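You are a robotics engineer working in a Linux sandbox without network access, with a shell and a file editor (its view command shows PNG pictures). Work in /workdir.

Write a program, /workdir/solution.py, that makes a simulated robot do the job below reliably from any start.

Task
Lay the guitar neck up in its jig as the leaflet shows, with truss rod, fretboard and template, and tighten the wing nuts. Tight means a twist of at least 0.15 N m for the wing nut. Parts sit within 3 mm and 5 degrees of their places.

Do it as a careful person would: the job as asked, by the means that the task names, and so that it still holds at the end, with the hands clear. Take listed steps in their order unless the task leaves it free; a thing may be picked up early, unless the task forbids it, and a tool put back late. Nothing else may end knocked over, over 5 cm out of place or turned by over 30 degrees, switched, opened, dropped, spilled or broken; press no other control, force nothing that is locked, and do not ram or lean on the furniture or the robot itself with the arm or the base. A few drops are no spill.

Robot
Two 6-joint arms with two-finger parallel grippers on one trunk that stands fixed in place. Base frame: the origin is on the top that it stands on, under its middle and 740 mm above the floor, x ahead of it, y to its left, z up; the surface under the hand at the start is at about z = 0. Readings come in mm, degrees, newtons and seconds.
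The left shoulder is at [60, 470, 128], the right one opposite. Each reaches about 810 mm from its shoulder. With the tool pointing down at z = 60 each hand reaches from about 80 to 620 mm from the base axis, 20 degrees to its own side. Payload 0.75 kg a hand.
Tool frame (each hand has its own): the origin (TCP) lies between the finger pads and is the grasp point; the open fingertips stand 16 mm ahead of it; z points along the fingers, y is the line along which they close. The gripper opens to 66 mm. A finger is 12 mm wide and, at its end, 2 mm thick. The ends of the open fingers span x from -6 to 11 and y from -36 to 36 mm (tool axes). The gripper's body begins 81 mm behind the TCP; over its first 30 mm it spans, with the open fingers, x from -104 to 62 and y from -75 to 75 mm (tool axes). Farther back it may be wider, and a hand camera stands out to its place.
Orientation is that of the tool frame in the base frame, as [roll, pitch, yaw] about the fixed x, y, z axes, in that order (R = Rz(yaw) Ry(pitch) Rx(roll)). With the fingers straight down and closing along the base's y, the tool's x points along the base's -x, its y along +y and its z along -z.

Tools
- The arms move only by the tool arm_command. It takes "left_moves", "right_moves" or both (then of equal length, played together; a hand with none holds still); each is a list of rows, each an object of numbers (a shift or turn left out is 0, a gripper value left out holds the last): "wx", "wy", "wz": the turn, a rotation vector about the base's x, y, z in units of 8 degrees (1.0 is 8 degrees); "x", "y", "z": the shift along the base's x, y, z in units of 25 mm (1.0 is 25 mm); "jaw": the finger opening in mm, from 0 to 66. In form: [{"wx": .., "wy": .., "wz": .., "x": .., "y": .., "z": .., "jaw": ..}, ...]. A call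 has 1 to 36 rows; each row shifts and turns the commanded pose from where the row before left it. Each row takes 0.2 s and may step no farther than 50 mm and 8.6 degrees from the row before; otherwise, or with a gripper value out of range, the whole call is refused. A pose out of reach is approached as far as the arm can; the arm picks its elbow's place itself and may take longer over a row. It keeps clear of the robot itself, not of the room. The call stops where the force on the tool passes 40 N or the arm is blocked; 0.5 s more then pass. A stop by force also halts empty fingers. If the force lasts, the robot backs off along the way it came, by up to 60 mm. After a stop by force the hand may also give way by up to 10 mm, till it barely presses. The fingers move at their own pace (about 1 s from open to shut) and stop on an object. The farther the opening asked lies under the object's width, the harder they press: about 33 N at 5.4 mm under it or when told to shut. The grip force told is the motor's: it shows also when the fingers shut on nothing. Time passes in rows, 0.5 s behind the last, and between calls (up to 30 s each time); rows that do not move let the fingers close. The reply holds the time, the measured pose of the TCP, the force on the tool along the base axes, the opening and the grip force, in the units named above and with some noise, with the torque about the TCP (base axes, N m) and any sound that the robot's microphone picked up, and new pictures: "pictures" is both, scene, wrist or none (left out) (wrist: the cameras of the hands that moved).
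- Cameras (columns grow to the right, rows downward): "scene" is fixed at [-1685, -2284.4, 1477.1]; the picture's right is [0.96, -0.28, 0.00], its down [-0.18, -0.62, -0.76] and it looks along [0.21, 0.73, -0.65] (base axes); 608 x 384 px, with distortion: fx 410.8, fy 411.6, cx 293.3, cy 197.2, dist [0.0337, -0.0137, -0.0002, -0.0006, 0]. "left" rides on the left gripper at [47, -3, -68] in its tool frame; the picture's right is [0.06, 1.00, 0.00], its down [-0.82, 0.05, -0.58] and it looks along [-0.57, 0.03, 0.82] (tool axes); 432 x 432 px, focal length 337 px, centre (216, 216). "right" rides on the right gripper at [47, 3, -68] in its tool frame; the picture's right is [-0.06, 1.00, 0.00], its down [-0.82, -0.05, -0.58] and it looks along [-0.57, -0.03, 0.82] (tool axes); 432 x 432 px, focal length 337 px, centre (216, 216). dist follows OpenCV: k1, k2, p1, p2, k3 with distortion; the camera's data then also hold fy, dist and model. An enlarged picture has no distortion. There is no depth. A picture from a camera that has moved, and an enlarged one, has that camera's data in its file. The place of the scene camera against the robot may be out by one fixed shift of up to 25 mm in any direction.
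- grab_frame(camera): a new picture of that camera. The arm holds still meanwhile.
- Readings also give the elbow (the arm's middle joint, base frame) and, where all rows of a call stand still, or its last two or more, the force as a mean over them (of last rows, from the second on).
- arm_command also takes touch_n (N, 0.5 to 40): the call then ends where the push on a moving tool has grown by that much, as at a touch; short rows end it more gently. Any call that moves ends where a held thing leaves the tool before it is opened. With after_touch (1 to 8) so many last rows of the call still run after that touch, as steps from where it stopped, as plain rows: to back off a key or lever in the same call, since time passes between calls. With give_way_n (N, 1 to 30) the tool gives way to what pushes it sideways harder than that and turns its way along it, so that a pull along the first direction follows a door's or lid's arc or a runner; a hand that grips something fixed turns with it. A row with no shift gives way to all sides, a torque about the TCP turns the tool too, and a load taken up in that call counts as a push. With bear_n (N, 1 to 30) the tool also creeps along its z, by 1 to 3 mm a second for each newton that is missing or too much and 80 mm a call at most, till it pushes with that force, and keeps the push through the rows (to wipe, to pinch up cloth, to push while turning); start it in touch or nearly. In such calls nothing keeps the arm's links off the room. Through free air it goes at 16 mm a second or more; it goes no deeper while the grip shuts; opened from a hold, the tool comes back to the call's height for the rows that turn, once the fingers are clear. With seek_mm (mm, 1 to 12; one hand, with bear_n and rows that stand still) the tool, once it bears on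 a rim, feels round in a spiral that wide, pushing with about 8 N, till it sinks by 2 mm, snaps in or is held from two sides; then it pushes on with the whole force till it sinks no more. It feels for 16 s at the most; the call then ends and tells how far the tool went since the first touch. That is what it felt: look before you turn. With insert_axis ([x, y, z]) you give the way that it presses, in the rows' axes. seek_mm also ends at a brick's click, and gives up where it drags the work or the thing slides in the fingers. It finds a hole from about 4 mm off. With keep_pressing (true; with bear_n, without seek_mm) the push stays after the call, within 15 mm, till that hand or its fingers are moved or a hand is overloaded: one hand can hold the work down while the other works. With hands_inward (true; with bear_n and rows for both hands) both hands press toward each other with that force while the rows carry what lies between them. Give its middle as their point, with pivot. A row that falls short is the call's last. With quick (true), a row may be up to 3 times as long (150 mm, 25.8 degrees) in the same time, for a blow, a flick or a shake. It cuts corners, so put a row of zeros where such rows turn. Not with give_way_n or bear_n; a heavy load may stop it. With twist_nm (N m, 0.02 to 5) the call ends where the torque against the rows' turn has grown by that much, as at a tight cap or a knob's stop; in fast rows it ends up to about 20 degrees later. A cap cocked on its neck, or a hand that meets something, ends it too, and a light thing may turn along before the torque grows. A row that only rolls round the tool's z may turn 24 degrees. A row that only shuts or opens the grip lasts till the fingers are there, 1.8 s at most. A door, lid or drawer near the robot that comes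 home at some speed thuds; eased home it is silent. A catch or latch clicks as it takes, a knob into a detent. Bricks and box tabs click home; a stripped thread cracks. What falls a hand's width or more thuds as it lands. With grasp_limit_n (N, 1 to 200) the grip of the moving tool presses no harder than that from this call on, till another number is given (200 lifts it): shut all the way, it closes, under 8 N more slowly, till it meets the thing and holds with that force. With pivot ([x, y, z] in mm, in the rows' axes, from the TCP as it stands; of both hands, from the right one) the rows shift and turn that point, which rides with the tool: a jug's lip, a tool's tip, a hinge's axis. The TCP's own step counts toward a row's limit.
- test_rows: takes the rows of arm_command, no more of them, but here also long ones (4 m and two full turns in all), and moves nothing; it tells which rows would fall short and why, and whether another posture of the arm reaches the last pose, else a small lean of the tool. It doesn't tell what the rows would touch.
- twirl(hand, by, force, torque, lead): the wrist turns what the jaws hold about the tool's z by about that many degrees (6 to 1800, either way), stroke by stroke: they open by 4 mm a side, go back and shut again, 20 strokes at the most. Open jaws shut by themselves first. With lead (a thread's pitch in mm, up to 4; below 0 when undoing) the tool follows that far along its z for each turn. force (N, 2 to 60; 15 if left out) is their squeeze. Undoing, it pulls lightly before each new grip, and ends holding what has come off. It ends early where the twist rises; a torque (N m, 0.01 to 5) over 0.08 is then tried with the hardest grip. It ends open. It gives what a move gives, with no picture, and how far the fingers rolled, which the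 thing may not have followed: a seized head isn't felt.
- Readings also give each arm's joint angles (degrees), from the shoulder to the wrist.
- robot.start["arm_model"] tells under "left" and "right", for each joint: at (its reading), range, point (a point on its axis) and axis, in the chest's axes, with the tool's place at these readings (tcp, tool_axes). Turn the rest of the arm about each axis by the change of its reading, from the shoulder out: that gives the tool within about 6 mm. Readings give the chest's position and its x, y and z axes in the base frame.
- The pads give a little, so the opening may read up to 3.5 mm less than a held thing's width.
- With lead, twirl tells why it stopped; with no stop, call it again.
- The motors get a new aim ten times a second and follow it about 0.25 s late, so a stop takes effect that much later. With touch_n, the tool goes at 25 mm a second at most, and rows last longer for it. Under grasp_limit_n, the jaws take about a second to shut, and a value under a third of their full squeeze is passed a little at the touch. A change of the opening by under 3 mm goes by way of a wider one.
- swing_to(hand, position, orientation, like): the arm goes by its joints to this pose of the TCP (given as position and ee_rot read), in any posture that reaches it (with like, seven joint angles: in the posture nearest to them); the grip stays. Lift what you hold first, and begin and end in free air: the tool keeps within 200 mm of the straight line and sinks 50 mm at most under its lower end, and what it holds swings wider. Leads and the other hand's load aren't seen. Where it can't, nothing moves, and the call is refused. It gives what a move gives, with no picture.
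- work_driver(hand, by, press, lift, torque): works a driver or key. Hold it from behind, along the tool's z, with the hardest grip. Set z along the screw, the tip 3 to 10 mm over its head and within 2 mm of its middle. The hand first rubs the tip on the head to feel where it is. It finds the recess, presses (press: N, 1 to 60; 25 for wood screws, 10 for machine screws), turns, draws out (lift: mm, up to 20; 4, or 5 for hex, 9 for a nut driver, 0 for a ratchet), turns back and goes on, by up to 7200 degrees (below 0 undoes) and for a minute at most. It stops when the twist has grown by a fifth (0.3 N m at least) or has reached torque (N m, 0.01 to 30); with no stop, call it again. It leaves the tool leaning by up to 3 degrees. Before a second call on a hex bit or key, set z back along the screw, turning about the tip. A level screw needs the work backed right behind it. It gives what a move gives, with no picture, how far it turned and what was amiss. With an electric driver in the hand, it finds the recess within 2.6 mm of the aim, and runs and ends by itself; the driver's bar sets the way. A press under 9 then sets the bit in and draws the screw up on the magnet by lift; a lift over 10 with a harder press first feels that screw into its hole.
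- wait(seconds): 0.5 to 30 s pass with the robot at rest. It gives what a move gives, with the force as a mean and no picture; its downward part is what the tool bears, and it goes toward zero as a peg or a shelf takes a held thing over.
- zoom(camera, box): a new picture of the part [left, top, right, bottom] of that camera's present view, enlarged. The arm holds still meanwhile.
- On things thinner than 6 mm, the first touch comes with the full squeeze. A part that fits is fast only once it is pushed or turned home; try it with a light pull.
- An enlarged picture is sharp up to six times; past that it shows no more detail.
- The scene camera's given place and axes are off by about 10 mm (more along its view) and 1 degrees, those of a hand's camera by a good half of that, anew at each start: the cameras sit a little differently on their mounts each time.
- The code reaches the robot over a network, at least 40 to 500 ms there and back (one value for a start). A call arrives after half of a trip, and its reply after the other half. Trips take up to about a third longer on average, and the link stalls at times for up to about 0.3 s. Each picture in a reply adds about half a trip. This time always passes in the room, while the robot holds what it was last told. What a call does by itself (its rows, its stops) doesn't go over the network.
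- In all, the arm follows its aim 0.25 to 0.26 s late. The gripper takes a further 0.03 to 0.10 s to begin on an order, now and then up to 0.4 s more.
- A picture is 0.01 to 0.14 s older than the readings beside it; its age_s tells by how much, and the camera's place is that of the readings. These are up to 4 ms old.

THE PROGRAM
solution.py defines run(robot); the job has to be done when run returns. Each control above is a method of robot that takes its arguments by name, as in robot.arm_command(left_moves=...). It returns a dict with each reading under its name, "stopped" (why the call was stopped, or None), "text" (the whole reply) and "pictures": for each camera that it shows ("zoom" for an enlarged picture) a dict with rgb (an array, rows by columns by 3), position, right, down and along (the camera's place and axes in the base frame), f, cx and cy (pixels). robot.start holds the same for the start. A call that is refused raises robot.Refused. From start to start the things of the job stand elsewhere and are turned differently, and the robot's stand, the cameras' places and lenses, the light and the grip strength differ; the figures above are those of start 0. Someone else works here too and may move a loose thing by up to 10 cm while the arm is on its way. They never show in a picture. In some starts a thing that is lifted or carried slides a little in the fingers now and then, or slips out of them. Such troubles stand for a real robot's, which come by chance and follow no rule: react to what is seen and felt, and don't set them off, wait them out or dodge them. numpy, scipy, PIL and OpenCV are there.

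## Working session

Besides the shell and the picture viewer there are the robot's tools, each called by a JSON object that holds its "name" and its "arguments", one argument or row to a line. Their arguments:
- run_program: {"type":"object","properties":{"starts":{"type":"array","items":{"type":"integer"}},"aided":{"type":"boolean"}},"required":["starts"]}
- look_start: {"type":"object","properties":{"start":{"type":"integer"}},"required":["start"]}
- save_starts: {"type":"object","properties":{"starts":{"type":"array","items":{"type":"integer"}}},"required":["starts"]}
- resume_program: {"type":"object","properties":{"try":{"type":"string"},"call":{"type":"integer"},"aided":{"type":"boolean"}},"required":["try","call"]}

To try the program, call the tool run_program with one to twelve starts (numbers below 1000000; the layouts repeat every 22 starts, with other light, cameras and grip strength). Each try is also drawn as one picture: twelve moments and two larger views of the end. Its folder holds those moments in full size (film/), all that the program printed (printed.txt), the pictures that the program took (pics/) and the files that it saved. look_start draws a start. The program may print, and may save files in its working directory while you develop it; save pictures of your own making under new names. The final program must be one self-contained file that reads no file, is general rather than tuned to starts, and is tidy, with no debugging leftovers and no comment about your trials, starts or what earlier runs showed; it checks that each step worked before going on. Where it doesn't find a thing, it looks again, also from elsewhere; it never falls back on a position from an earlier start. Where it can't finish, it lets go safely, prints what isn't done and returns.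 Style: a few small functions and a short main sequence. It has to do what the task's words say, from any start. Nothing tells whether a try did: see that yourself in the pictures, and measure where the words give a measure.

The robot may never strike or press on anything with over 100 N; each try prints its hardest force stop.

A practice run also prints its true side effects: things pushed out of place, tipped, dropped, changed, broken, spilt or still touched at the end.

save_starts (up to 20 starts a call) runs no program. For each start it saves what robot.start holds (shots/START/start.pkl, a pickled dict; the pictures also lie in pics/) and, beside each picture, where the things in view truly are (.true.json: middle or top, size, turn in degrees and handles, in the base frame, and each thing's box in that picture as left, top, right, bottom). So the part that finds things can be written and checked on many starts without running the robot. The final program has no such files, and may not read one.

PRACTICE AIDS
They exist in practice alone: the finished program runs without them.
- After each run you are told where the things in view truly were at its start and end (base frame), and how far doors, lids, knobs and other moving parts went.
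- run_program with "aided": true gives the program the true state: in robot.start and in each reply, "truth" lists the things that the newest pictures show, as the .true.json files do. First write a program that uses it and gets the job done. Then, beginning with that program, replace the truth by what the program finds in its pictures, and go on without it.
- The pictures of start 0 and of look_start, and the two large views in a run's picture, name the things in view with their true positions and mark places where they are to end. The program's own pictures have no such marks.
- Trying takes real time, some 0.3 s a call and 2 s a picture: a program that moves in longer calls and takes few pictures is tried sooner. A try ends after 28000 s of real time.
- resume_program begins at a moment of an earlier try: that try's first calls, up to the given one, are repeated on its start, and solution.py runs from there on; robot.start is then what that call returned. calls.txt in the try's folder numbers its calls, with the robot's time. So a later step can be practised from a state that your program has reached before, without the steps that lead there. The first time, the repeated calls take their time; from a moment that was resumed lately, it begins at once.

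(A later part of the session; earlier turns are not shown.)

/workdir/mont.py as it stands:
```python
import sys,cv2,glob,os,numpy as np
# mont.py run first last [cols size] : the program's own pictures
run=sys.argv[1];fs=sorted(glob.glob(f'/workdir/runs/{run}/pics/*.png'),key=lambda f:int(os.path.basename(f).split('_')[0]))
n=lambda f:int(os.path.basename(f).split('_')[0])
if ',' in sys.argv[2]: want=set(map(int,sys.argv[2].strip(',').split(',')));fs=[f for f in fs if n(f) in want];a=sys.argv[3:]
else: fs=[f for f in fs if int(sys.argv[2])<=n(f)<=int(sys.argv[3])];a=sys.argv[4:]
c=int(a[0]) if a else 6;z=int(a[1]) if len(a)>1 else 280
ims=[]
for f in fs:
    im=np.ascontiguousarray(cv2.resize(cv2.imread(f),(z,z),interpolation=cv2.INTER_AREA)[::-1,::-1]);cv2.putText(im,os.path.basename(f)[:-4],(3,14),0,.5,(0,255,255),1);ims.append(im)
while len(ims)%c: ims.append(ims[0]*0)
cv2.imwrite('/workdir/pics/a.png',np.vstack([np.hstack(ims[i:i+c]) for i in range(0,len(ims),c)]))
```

View /workdir/pics/a.png

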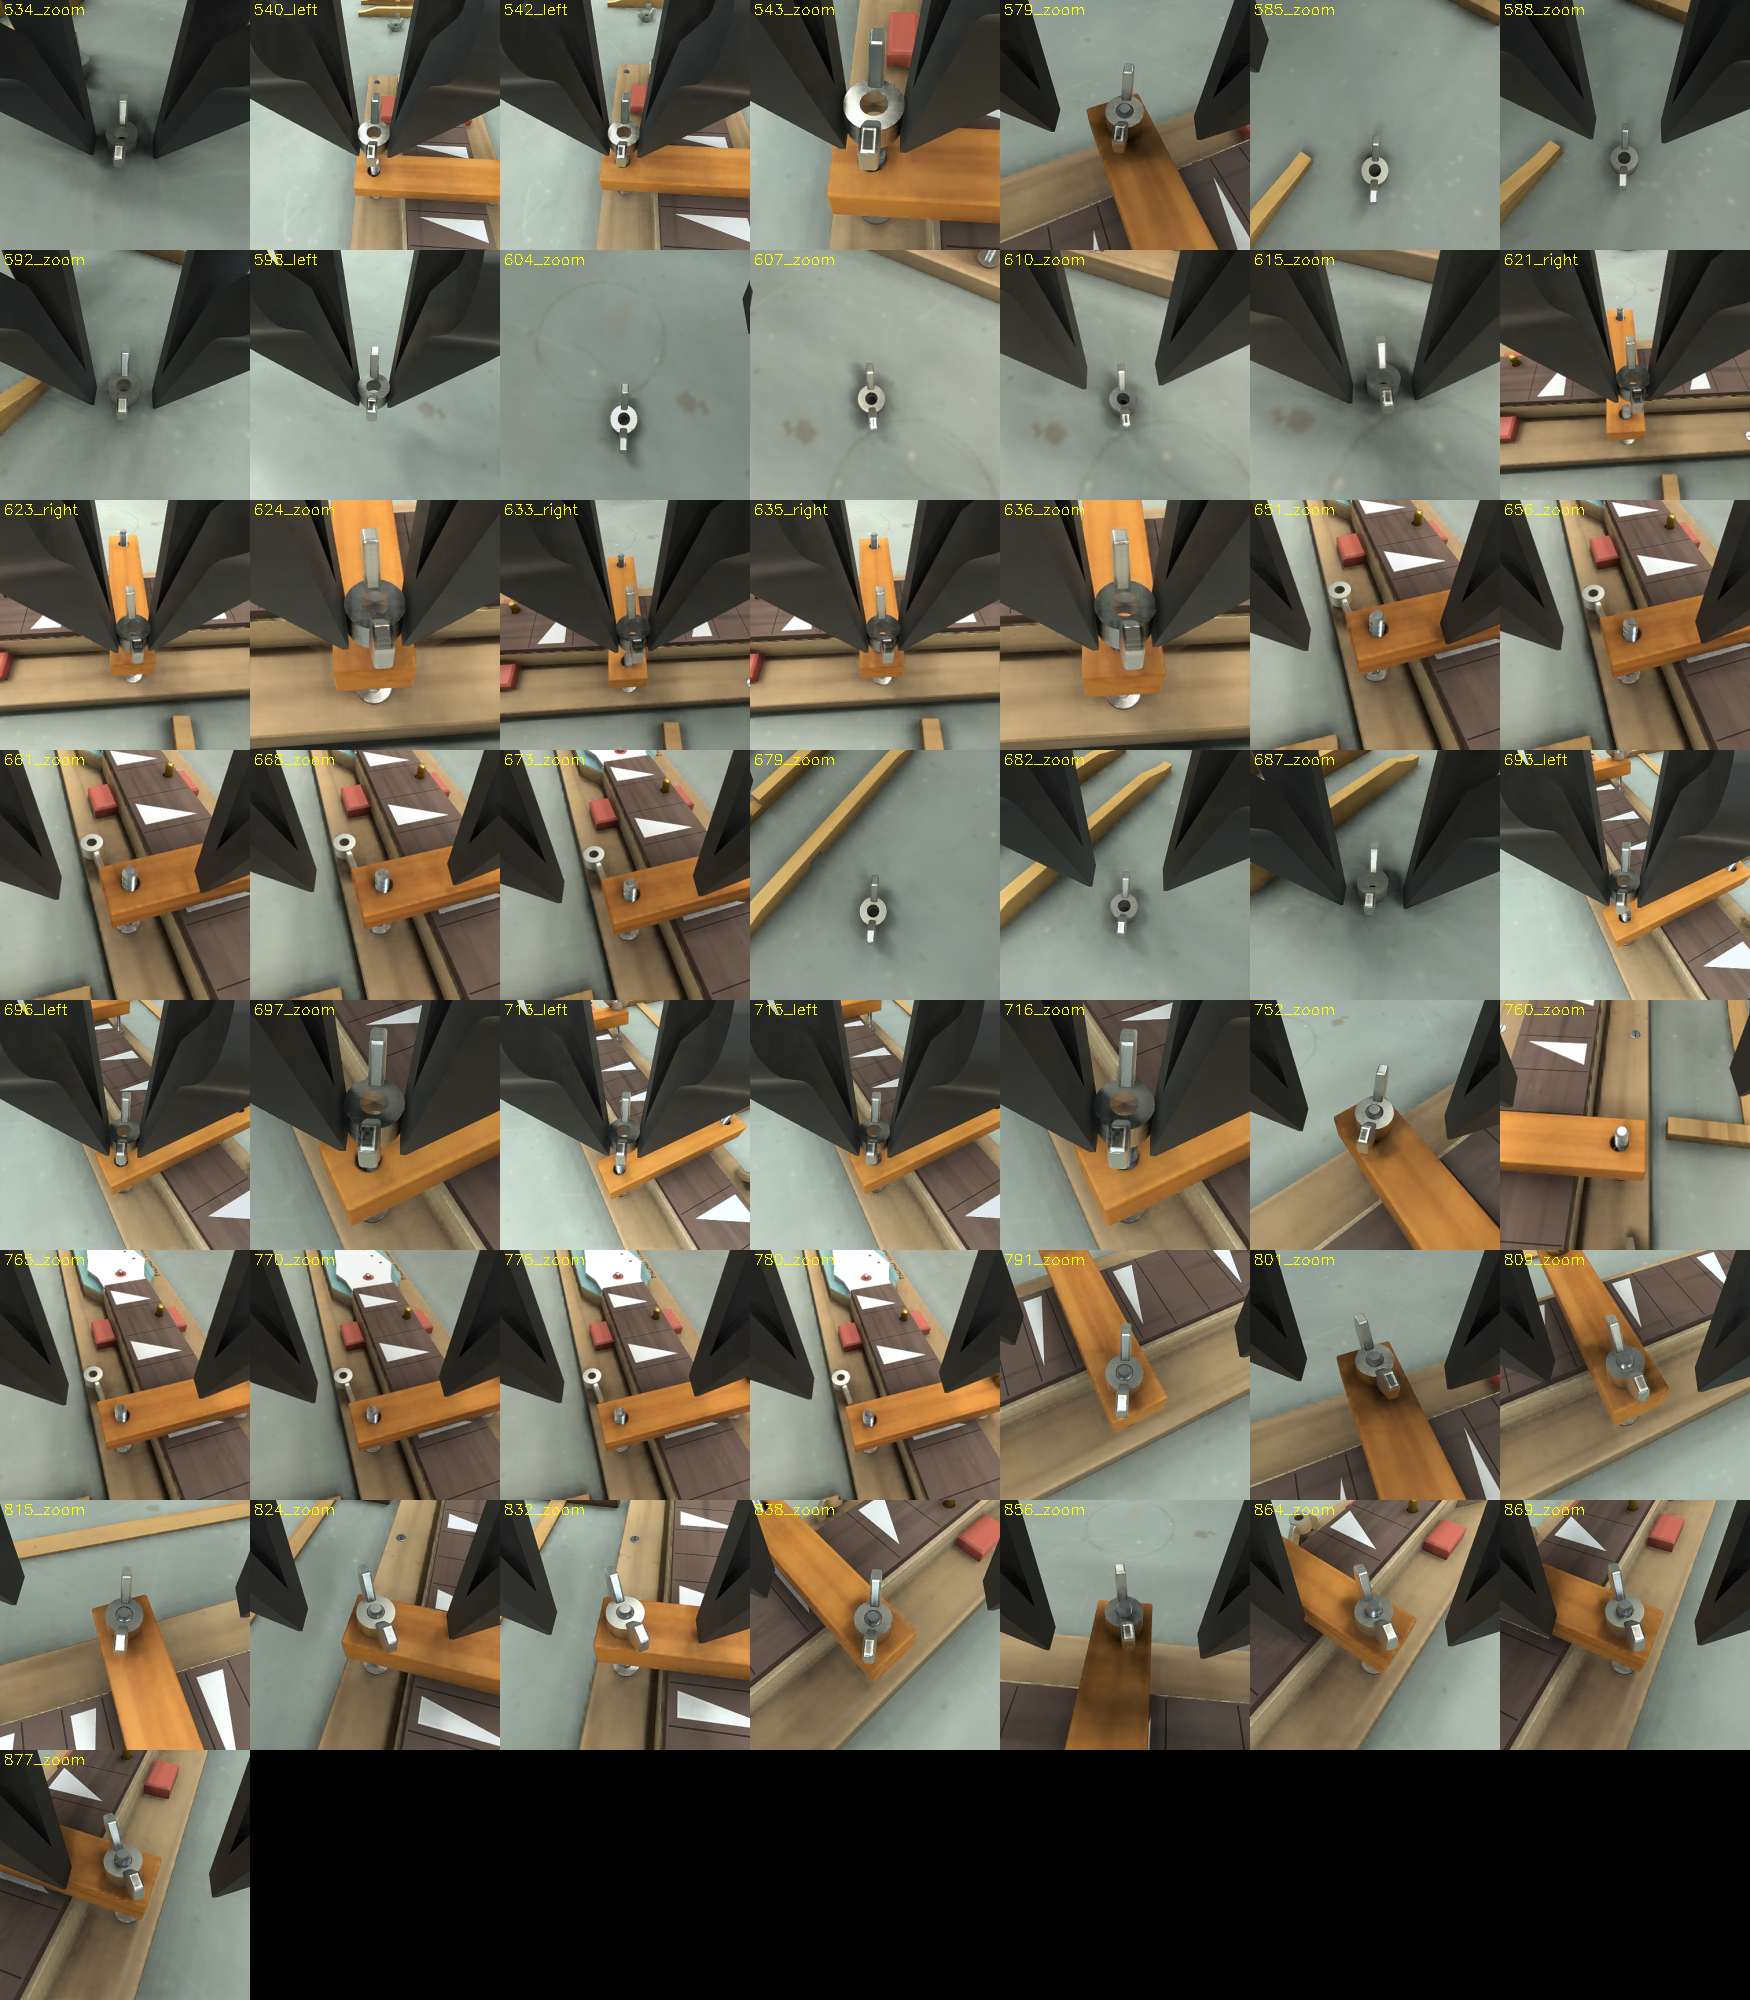

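```bash
cd /workdir && python3 mont.py 036_start97 621,623,624,633,635,636,651,673,760 3 560; cat src/b_shapes.py
```

```text
# ---------------------------------------------------------------- what the parts look like

# Mean and spread of log(red / green), log(blue / green) and log brightness, all against the bench.
COLOURS = dict(
    bench=([0, 0, 0], [.04, .04, .25]), wood=([.2, -.2, 0], [.035, .045, .25]),
    pine=([.255, -.31, -.05], [.035, .055, .25]), maple=([.13, -.13, .33], [.04, .05, .17]),
    red=([.62, -.05, -.15], [.17, .08, .3]), teal=([-.2, .06, .08], [.06, .04, .25]),
    blue=([-.2, .5, -.33], [.18, .15, .3]), brown=([.22, -.05, -.45], [.06, .05, .22]),
    white=([.04, .04, .42], [.04, .04, .17]), orange=([.44, -.65, -.1], [.07, .14, .3]),
    brass=([.3, -.95, -.3], [.17, .45, .7]), steel=([0, .03, 0], [.08, .12, .8]),
    black=([.03, .03, -1.5], [.1, .12, .45]))
COLOUR = {name: k for k, name in enumerate(COLOURS)}
COLOUR_MEAN, COLOUR_SPREAD = np.float32(list(COLOURS.values())).transpose(1, 0, 2)
SHINE = np.array([dict(steel=1, brass=.4).get(name, 0) for name in COLOURS])     # how far any edge may be theirs
RIM, CREASE, HOLE, ROUND = range(4)


def rectangle(x, y, length, width):
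    return [(x + i * length / 2, y + j * width / 2) for i, j in ((-1, -1), (1, -1), (1, 1), (-1, 1))]


def circle(x, y, radius, corners=16):
    return [(x + radius * np.cos(a), y + radius * np.sin(a)) for a in np.arange(corners) * 2 * np.pi / corners]


class Shape:
    """Edge points, coloured spots and convex solids of a part. Its origin lies in its underside."""

    def __init__(self):
        self.edges = np.zeros((0, 14))    # point, outward, tangent, way to the opposite edge, colour, kind
        self.spots = np.zeros((0, 5))     # point, colour, weight (below 0: must not have that colour)
        self.solids = []
        self.swell = 0                    # by how many mm mirroring may shift all edges inward or outward

    def line(self, a, b, outward, colour, kind=RIM, depth=(0, 0, 0)):
        a, b = np.array(a, float), np.array(b, float)
        count = max(1, int(norm(b - a) / 1.5 - .77))
        rest = np.r_[outward, (b - a) / norm(b - a), depth, COLOUR[colour], kind]
        rows = np.c_[np.linspace(a, b, count + 2)[1:-1], np.tile(rest, (count, 1))]
        self.edges = np.vstack([self.edges, rows])

    def outline(self, corners, z, colour, kind=RIM, depth=0, skip=(), frame=np.eye(3)):
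        corners = np.c_[corners, np.full(len(corners), z)] @ frame.T
        for k, (a, b) in enumerate(zip(corners, np.roll(corners, -1, 0))):
            if k not in skip:
                outward = np.cross(b - a, frame[:, 2]) / norm(b - a) * (-1 if kind == HOLE else 1)
                self.line(a, b, outward, colour, kind, frame[:, 2] * depth)

    def solid(self, corners, low, high, frame=np.eye(3)):
        self.hull(np.array([(*corner, z) for corner in corners for z in (low, high)]) @ frame.T)

    def hull(self, points):
        self.solids.append(np.unique(ConvexHull(points).equations.round(5), axis=0))

    def slab(self, corners, low, high, colour, skip=()):
        """A flat piece that is told by its upper edges."""
        self.outline(corners, high, colour, CREASE, low - high, skip)

    def lump(self, corners, low, high, colour, skip=(), frame=np.eye(3)):
        """A piece that is told by its silhouette."""
        self.outline(corners, high, colour, RIM, low - high, skip, frame)
        self.outline(corners, low, colour, RIM, high - low, skip, frame)
        self.solid(corners, low, high, frame)

    def cylinder(self, a, b, radius, colour):
        for side in (radius, -radius):
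            self.line(a, b, (0, 0, 0), colour, ROUND, (side, 0, 0))

    def paint(self, points, colour, weight=1):
        self.spots = np.vstack([self.spots, [(*point, COLOUR[colour], weight) for point in points]])

    def paint_rims(self, colour, count, inside=3, outside=6, weight=1):
        """Spots just inside and outside the upper edges of that colour."""
        rows = self.edges[(self.edges[:, 12] == COLOUR[colour]) & (self.edges[:, 13] < HOLE) & (self.edges[:, 11] <= 0)]
        rows = rows[np.linspace(0, len(rows) - 1, count).astype(int)]
        self.paint(rows[:, :3] - inside * rows[:, 3:6], colour, weight)
        self.paint(rows[:, :3] + outside * rows[:, 3:6], colour, -.7 * weight)


JIG_TOP, NECK_THICK, HEAD_THICK, BOARD_THICK, BAR_THICK, BLOCK_THICK, REST_TOP = 17.8, 21.8, 15.8, 6, 16, 18, 12
STUD_TOP, PIN_LENGTH = 74.5, 26
STUDS = [(-205, 46), (-205, -46), (-5, 46), (-5, -46)]
PIN_HOLES = [(-302.5, 16), (82.5, -14)]
PEGS = [(165.5, 0), (243.5, 10)]
NECK_X, BOARD_X, TEMPLATE_X = 2.4, -93, 230
INLAYS = [(199, 222, 19, -14.9), (131.35, 151.7, 19.6, -15.6), (71.1, 89.6, 20.4, -17.2), (17.6, 34, 20.9, -17.7),
          (-30.2, -15.5, 21.4, -18.2), (-92.2, -79.9, 21.9, -18.6), (-144.4, -134, 22.4, -19.5),
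          (-174.3, -165.25, 22.6, -19), (-201.1, -193, 22.9, -19.4)]
TEMPLATE = [(-86, -23), (-74, -23.7), (-40, -35.8), (24, -18.6), (78.5, -1.2), (86.2, 10.6), (72, 23), (22, 24.8),
            (-28, 30.7), (-46, 34.2), (-64, 26.2), (-86, 23.2)]
WING = [(7, 2), (12, 5), (17, 13.5), (16.5, 18), (11.5, 18), (5, 10)]
HUB = (7.1, 9.9, 3.1)


def jig_shape():
    s = Shape()
    s.slab(rectangle(0, 0, 699.8, 124.4), 0, JIG_TOP - .8, 'wood')
    s.solid(rectangle(0, 0, 699.8, 124.4), 0, JIG_TOP)
    stops = [(338.5, 0, 15.6, 40), (-335.9, 0, 19.8, 40)]
    stops += [(x, y * side, 30, width) for x, y, width in ((-290.1, 37.3, 15.5), (100, 35.4, 18.8)) for side in (1, -1)]
    for stop in stops:
        s.lump(rectangle(*stop), JIG_TOP, JIG_TOP + 8.3, 'red')
    for x, y in STUDS:
        s.cylinder((x, y, JIG_TOP + 6), (x, y, STUD_TOP - 2), 3, 'steel')
        s.outline(circle(x, y, 2.8, 10), STUD_TOP - .6, 'steel', depth=-9)
        s.outline(circle(x, y, 7), JIG_TOP + 2, 'steel', depth=-2)
    s.paint_rims('wood', 70)
    s.paint_rims('red', 30, 5, 7, 2)
    return s


def neck_shape():
    s = Shape()
    shaft = [(-327.5, -28.9), (142.5, -24.45), (142.5, 24.45), (-327.5, 28.9)]
    head = [(142.5, -24.45), (167.4, -42), (327.5, -42), (327.5, 42), (167.4, 42), (142.5, 24.45)]
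    s.slab(shaft, 0, NECK_THICK, 'maple')
    s.slab(head, 0, HEAD_THICK, 'teal', skip=[5])
    s.solid(shaft, 0, NECK_THICK)
    s.solid(head, 0, HEAD_THICK)
    slot = [(-309.2, 5.3), (-282.1, 5.3), (-282.1, 3.65), (123.5, 3.65)]
    s.outline([(x, -y) for x, y in slot] + slot[::-1], NECK_THICK, 'maple', HOLE)
    for x, y in PIN_HOLES:
        s.outline(circle(x, y, 3.33), NECK_THICK, 'maple', HOLE)
    for x, y in PEGS:
        s.cylinder((x, y, HEAD_THICK + 1), (x, y, 25), 3, 'steel')
        s.outline(circle(x, y, 3, 10), 25, 'steel', depth=-9)
    s.paint_rims('maple', 50, 5)
    s.paint_rims('teal', 30, 5)
    return s


def rod_shape():
    s = Shape()
    s.lump(rectangle(12, 0, 404, 5.6), 0, 8.6, 'blue', skip=[3])
    s.outline(rectangle(0, 4.3, 5.6, 8.6), 214, 'blue', depth=-24, skip=[0, 2], frame=rot('xz', [90, 90]))
    s.cylinder((-213, 0, 4.5), (-191, 0, 4.5), 4.4, 'brass')
    s.outline(circle(0, 4.5, 4.4), -214, 'brass', depth=24, frame=rot('xz', [90, 90]))
    s.paint_rims('blue', 60, 2.8, 9)
    s.paint([(x, 0, 8.6) for x in (-209, -202, -195)], 'bench', -5)
    s.paint([(x, 0, 8.6) for x in (-209, -202, -195, 220, 226)], 'blue', -3)
    s.paint([(x, 0, 8.6) for x in (-220, -226, 220, 226)], 'bench', 2)
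    return s


def board_shape():
    s = Shape()
    corners = [(-232.5, -27), (232.5, -22.5), (232.5, 22.5), (-232.5, 27)]
    s.slab(corners, 0, BOARD_THICK, 'brown')
    s.solid(corners, 0, BOARD_THICK)
    for x, y in PIN_HOLES:
        s.outline(circle(x - BOARD_X, y, 3.32), BOARD_THICK, 'brown', HOLE)
    for start, end, base, tip in INLAYS:
        s.outline([(start, tip), (end, base), (start, base)], BOARD_THICK, 'white')
        s.paint([(start + (end - start) / 3, y, BOARD_THICK) for y in (7, 14)], 'white', 2)
    s.paint_rims('brown', 60)
    return s


def template_shape():
    s = Shape()
    s.slab(TEMPLATE, 0, BOARD_THICK, 'white')
    s.solid(TEMPLATE, 0, BOARD_THICK)
    for x, y in ((-64, 0), (14, 10)):
        s.outline(circle(x, y, 6.4), BOARD_THICK, 'red')
        s.paint([(*p, BOARD_THICK) for p in circle(x, y, 4.7, 4)], 'red', 2)
    s.paint_rims('white', 50)
    return s


def bar_shape():
    s = Shape()
    s.lump(rectangle(0, 0, 24, 116), 0, BAR_THICK, 'orange')
    for y in (46, -46):
        s.outline(circle(0, y, 3.83), BAR_THICK, 'orange', HOLE)
    s.paint_rims('orange', 40, 4, 12)
    return s


def block_shape():
    s = Shape()
    s.slab(rectangle(0, 0, 32, 90), 0, BLOCK_THICK, 'pine')
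    s.solid(rectangle(0, 0, 32, 90), 0, BLOCK_THICK)
    s.paint_rims('pine', 40, 4, 12)
    return s


def pin_shape(shown=PIN_LENGTH):
    """A pin, or that much of its lower end."""
    s = Shape()
    s.cylinder((0, 0, 1.5), (0, 0, shown - 1.5), 3, 'brass')
    s.outline(circle(0, 0, 2.8, 24), .9, 'brass', depth=20)
    if shown == PIN_LENGTH:
        s.outline(circle(0, 0, 2.8, 24), PIN_LENGTH - .9, 'brass', depth=-20)
        s.solid(circle(0, 0, 2.8, 8), .5, PIN_LENGTH - .5)
    else:
        s.paint([(0, 0, -7), (0, 0, -10)], 'brass', -1.5)
        s.swell = .4
    s.paint([(0, 0, z) for z in range(2, shown, 2)], 'brass')
    s.paint([(*p, z) for p in circle(0, 0, 8, 6) for z in range(4, shown, 10)], 'brass', -.4)
    return s


def nut_shape():
    s = Shape()
    radius, height, bore = HUB
    s.lump(circle(0, 0, radius), 0, height, 'steel')
    s.outline(circle(0, 0, bore), height, 'steel', HOLE)
    for yaw in (0, 180):
        s.lump(WING, -1.75, 1.75, 'steel', skip=[len(WING) - 1], frame=rot('xz', [90, yaw]))
    s.paint([(0, 0, height - 1)], 'black', 5)
    s.paint([(*p, height) for p in circle(0, 0, 5.5, 6)], 'steel', .5)
    s.paint([(x * side, 0, z) for x, z in ((10, 10), (13, 13), (14.5, 17)) for side in (1, -1)], 'steel')
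    s.paint([(x, y * side, 8) for x, y in ((-14, 13), (0, 17), (14, 13)) for side in (1, -1)], 'steel', -1)
    s.paint([(26 * side, 0, 14) for side in (1, -1)], 'steel', -1)
    s.paint([(*p, 0) for p in circle(0, 0, 28, 8)], 'bench', .4)
    return s


def finger_shape(opening):
    """Both fingers in the tool's frame, with the edges that the hand's camera sees."""
    s = Shape()
    for side in (1, -1):
        ridge_tip, ridge, tip_near, tip_far, far, root = (np.array([x, (y + opening / 2) * side, z]) for x, y, z in (
            (7.4, 2.2, 17), (14.75, 17.5, -19), (6.45, 0, 17), (-2.35, 0, 17), (-19, 4.6, -29), (20, 6, -45)))
        s.line(ridge_tip, ridge, (0, 0, 1), 'black')
        s.line(tip_far, tip_near, (0, -side, 0), 'black')
        s.line(far, tip_far, (0, -side, 0), 'black')
        s.hull([ridge_tip, 2 * ridge - ridge_tip, tip_near, tip_far, 1.4 * far - .4 * tip_far, root])
    return s


SHAPES = dict(jig=jig_shape(), neck=neck_shape(), rod=rod_shape(), board=board_shape(), template=template_shape(),
              bar=bar_shape(), block=block_shape(), pin=pin_shape(), nut=nut_shape())
HELD_PIN = pin_shape(14)        # higher up it mirrors the fingers


def kind_of(part):
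    return part.split()[0]


def tipped(kind, middle, axes, angles):
    """The pose of a part that is tipped by these angles, against the spot under its point at the height middle."""
    T = pose([0, 0, 0], rot(axes, angles)) @ flat(0, 0, -middle)
    return raised(T, -apply(T, SHAPES[kind].edges[:, :3])[:, 2].min())


# How parts lie when they have fallen over, and how they may lean and still drop upright.
FALLEN = dict(nut=[tipped('nut', 10, 'zx', angles) for angles in ((18, 90), (-18, 90), (0, 120))],
              pin=[tipped('pin', 13, 'x', 90)], rod=[tipped('rod', 4.3, 'x', 90)], bar=[tipped('bar', 8, 'y', 90)])
LEANING = dict(nut=[tipped('nut', 0, 'x', angle) for angle in (10, 20, 30, 40)], pin=[],
               rod=[tipped('rod', 0, 'x', angle) for angle in (22, 158)], bar=[tipped('bar', 0, 'y', 42)])


def rests(part):
    """The ways in which a part can lie, upright first."""
    return [np.eye(4)] + FALLEN.get(kind_of(part), [])


def rest_of(part, T):
    return min(rests(part), key=lambda rest: tilt_of(T @ inv(rest)))


def footing(part, T):
    """The frame under a part that lies at T, with its z up whichever way the part lies."""
    return T @ inv(rest_of(part, T))
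```

View /workdir/pics/a.png

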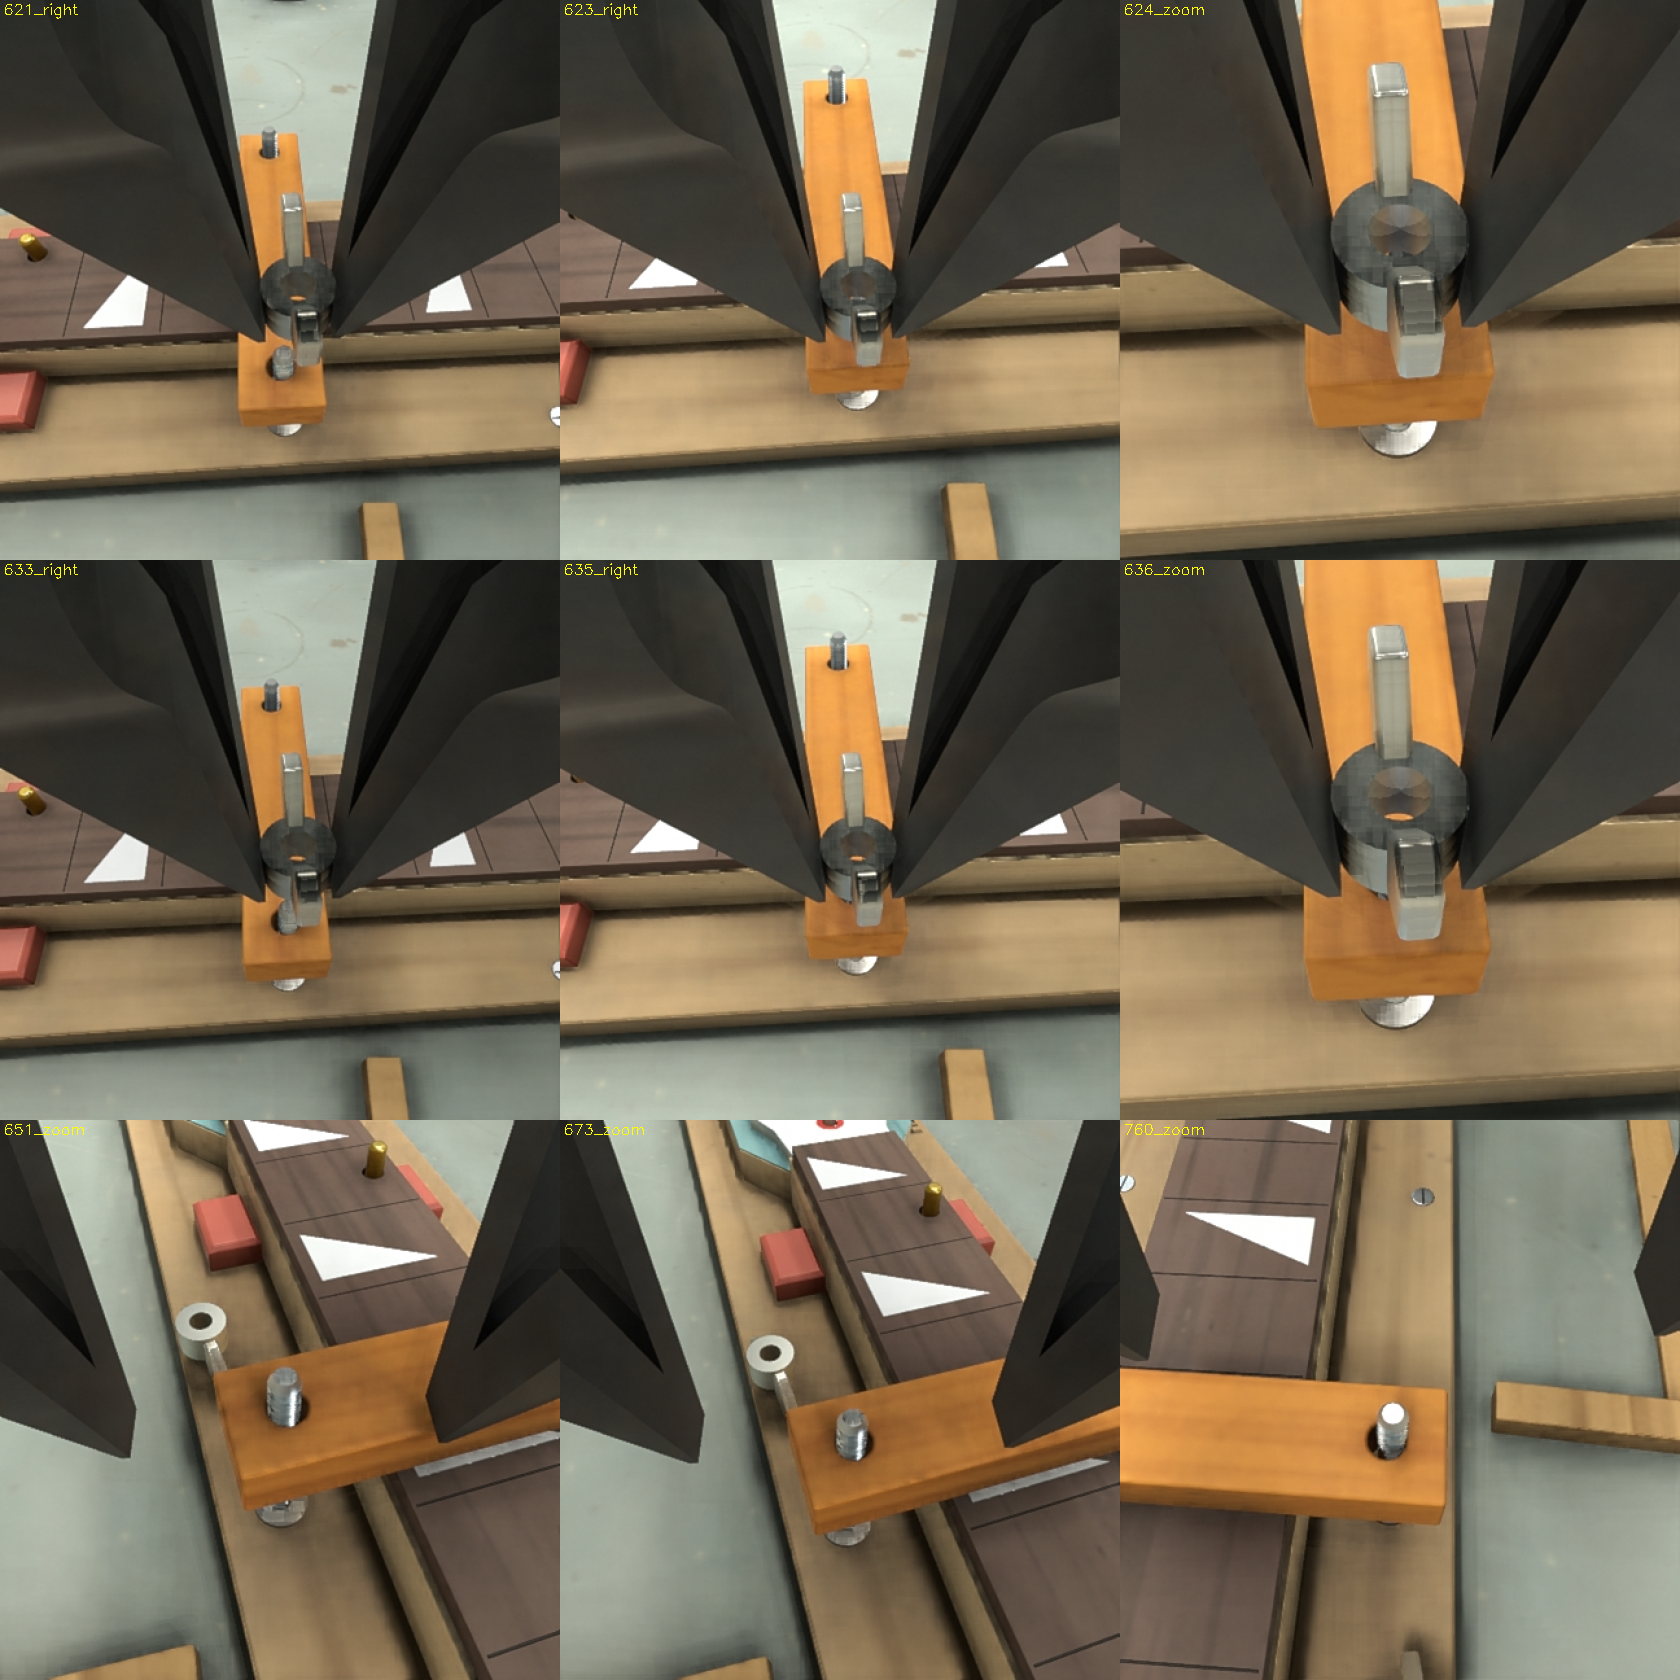

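```bash
cd /workdir && cat src/f_find.py; for r in 031 032 034 035; do grep -hE "INSERT nut" runs/${r}_start*/printed.txt | awk '{print $6}' | sort | uniq -c; done; grep -E "SOUGHT" runs/03[1245]_start*/printed.txt | wc -l
```

```text
# ---------------------------------------------------------------- finding the parts

BARS, NUTS, PINS = ([f'{kind} {k}' for k in range(count)] for kind, count in (('bar', 2), ('nut', 4), ('pin', 2)))
LOOSE = [['neck'], ['board'], ['rod'], ['template'], ['block'], BARS, NUTS]
LEAST_SCORE = dict(jig=.2, neck=.5, rod=.6, board=.5, template=.28, bar=.55, block=.6, nut=.6)
LIES_AT = dict(rod=REST_TOP, board=REST_TOP, template=REST_TOP)
RADIUS = dict(neck=330, rod=214, board=210, template=65, bar=46, block=45, pin=0, nut=0)
# A large part that has fallen may lie at these heights, and askew by about these angles.
STACK = (0, 14, 28, 42, 56)
ASKEW = dict(neck=(8, 2, 4), rod=(.5, 5, 4), board=(14, 3, 4), template=(5, 5, 4), bar=(12, 3, 4), block=(.1, .1, 4))
BENCH = (50, -600, 690, 680)
# x, y, z, yaw and pitch of the left hand for pictures that cover its half of the bench
SURVEY = [(290, 145, 250, -29, 18), (428, 276, 224, -6, 19), (479, 584, 343, -90, 16), (269, 477, 305, 108, 29),
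          (169, 174, 366, 89, 32)]
SECOND_SURVEY = [(370, 145, 312, -154, 21), (395, 585, 279, -20, 21), (471, 320, 373, 142, 33),
                 (236, 445, 294, 98, 28), (112, 148, 323, -4, 12)]


def survey(arms, views):
    """Pictures of the whole bench."""
    pictures = []
    for arm in arms:
        side, shots = SIDE[arm.hand], []
        if arm.bench is not None:
            clear_the_way(arms, arm)
        for x, y, z, yaw, pitch in views:
            arm.travel(pose([x, y * side, z], rot('yz', [pitch, yaw * side])) @ DOWN)
            shots.append(arm.shoot())
        arm.park()
        if arm.bench is None:
            arm.bench = bench_colour([shot['rgb'] for shot in shots])
        pictures += [arm.develop(shot) for shot in shots]
    return pictures


def covers(world, part, point, margin):
    """Whether a point lies over a part's outline."""
    corners = SHAPES[kind_of(part)].edges[:, :2]
    inside = apply(inv(world[part]), point)[:2]
    return (inside > corners.min(0) - margin).all() and (inside < corners.max(0) + margin).all()


def is_taken(world, others, T):
    on_robot = norm(T[:2, 3]) < 55 or norm(abs(T[:2, 3]) - [60, 470]) < 95
    return on_robot or any(covers(world, other, T[:3, 3], 6) for other in others)


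def clear_the_way(arms, arm):
    for other in arms:
        if other is not arm:
            other.park()


def call_arm(arms, point):
    """The arm that is nearer to a point; the other one makes way."""
    arm = min(arms, key=lambda arm: norm(arm.shoulder - point))
    clear_the_way(arms, arm)
    return arm


def go_look(arms, point, distance, slant=4):
    """Brings the nearer hand's camera to a point. Gives that arm, or None."""
    arm = call_arm(arms, point)
    view = arm.viewpoint(point, distance, slant)
    return arm if view is not None and arm.travel(view) else None


def look_round(world, arms, points):
    """Pictures of three points, each at another slant."""
    pictures = []
    for point, slant in zip(points, (4, 28, 16)):
        if arm := go_look(arms, point * [1, 1, 0], 360, slant):
            pictures.append(arm.look())
            world.see(pictures[-1])
    return pictures


def guesses(world, pictures, part, last, area):
    """The likeliest poses of a part that may have fallen anywhere; those near its last pose come first."""
    kind, views = kind_of(part), [(picture, world.camera_of(picture)) for picture in pictures]
    ways, floors = rests(part)[:1 + (kind == 'pin')], STACK if RADIUS[kind] else [world.top]
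    found = [find for way, floor in product(ways, floors) for find in search(views, SHAPES[kind], way, floor, area)]
    if kind == 'block':
        found = [(score, T @ flat(0, 0, 0, 180 * (T[:3, 0] @ last[:3, 0] < 0))) for score, T in found]
    found.sort(key=lambda find: min(norm((find[1] - last)[:2, 3]), 250) / 500 - find[0] - min(find[1][2, 3], 10) / 60)
    like = [other for other in world.parts() if kind_of(other) == kind or (other, kind) == ('rod', 'pin')]
    return [T for score, T in found if score > .3 and not is_taken(world, like, T)][:10]


def fit_best(world, pictures, part, poses, ways):
    """Enters a large part where its edges fit best, from these poses and ways of lying. Tells whether they fit."""
    before, fits = world.snapshot(), []
    for T, way in product(poses, ways):
        world.put(part, T @ way, np.zeros(6))
        world.loosen(part, spread(7, ASKEW[kind_of(part)]), T[:3, :3])
        shares = world.see_again(pictures, part)
        if max(shares) > SURE:
            fits.append((np.mean(shares), world.snapshot()))
        world.restore(before)
    if fits:
        world.restore(max(fits, key=lambda fit: fit[0])[1])
    return bool(fits)


def rod_colour(world, picture, base, colour, xs):
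    """At which points of a grid across the rod a picture shows that colour; four of them make a mm."""
    grid = np.dstack(np.meshgrid(xs, np.arange(-20, 20, .25), [7]))
    return picture.likeness(picture.project(apply(inv(world.camera_of(picture)) @ base, grid)), COLOUR[colour]) > .2


def examine_rod(world, arms, pictures):
    """Tells at which end the rod has its brass nut and, by its width from straight above, if it lies on its side."""
    base, rest = footing('rod', world['rod']), rest_of('rod', world['rod'])
    base = max((base, base @ flat(24, 0, 0, 180)), key=lambda T: sum(
        rod_colour(world, picture, T, 'brass', range(-212, -190, 3)).sum() for picture in pictures))
    views = [(arm, arm.overhead(flat(*base[:3, 3], yaw_of(base) + spin) @ DOWN)) for arm in arms for spin in (0, 180)]
    arm, view = min(views, key=lambda way: way[0].strain(way[1]) + norm((way[1] - base)[:2, 3]))
    clear_the_way(arms, arm)
    if arm.reaches(view) and arm.travel(view):
        pictures = [*pictures, arm.look()]
        world.see(pictures[-1], [part for part in world.parts() if part not in ('rod', *NUTS)])
        width = np.percentile(rod_colour(world, pictures[-1], base, 'blue', range(-100, 101, 10)).sum(0) / 4, 70)
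        rest = rests('rod')[int(width > 8.6)]
    fit_best(world, pictures, 'rod', [base], [rest])


def visit(world, arms, part, poses):
    """Goes to see a small part, from high up, at each of these poses till it shows. Tells whether it did."""
    for T, slant in product(poses, (4, 22)):
        world.put(part, T, spread([5, 5, .5], [.03, .03, 8]))
        if arm := go_look(arms, T[:3, 3], 360, slant):
            picture = arm.look(apply(T, [0, 0, 10]), 60)
            if world.see_nut(picture, part, least=SURE) if part in NUTS else (world.see(picture)[part] or 0) > .5:
                return True
    world.forget(part)
    return False


def confirm(world, arms, pictures, part, T):
    """Enters a part at about that pose if its edges bear that out; those of a nut take an enlarged picture."""
    if part in NUTS:
        return visit(world, arms, part, [T])
    before, (shift, turn) = world.snapshot(), (20, 3) if part == 'jig' else (6, 4)
    world.put(part, T, spread([shift, shift, .1], [.03, .03, turn]))
    if not (shows := max(world.see_again(pictures, part)) > SURE):
        world.restore(before)
    return shows


def locate(world, arms, pictures, parts):
    """Searches the pictures for like parts that lie on the bench, and enters them. Gives those still missing."""
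    kind, missing = kind_of(parts[0]), list(parts)
    views = [(picture, world.camera_of(picture)) for picture in pictures]
    for score, T in search(views, SHAPES[kind], np.eye(4), LIES_AT.get(kind, 0), BENCH):
        if missing and score > LEAST_SCORE[kind] and not is_taken(world, world.parts(), T):
            if confirm(world, arms, pictures, missing[0], T):
                missing.pop(0)
    return missing


def find_all(world, arms):
    wanted = [['jig'], *LOOSE]
    for views in (SURVEY, SECOND_SURVEY, SURVEY):
        pictures = survey(arms, views)
        for picture in pictures[::3]:
            world.match(picture, picture.hand, picture.fingers, [])
        wanted = [missing for parts in wanted if (missing := locate(world, arms, pictures, parts))]
        if not wanted:
            break
    else:
        raise Trouble(f'not found: {", ".join(sum(wanted, []))}')
    for pin, y in zip(PINS, (22, -22)):
        world.put(pin, flat(0, y, BLOCK_THICK / 2), spread(.3, .5), 'block')


def find_again(world, arms, part):
    """Looks for a part that is not where it was thought to be: round that place first, then all over the bench."""
    last, radius = world[part], RADIUS[kind_of(part)]
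    spot, homes = last[:2, 3], world.homes.get(part, [])
    standing = [home for home in homes if norm(home[:2, 3] - spot) < 10][-1:] + [last] * (world.parent[part] == 'neck')
    if part in PINS and visit(world, arms, part, standing):
        return
    world.forget(part)
    for views in (None, SECOND_SURVEY, SURVEY):
        ends = apply(last, [(radius * share, 0, 0) for share in (0, -.7, .7)])
        pictures = survey(arms, views) if views else look_round(world, arms, ends)
        poses = guesses(world, pictures, part, last, BENCH if views else np.r_[spot - 170, spot + 170])
        if fit_best(world, pictures, part, poses, rests(part)) if radius else visit(world, arms, part, poses):
            return part == 'rod' and examine_rod(world, arms, pictures)
    raise Trouble(f'{part} is lost')
      1 False
     40 True
      6 False
     42 True
     48 True
     47 True
30
```

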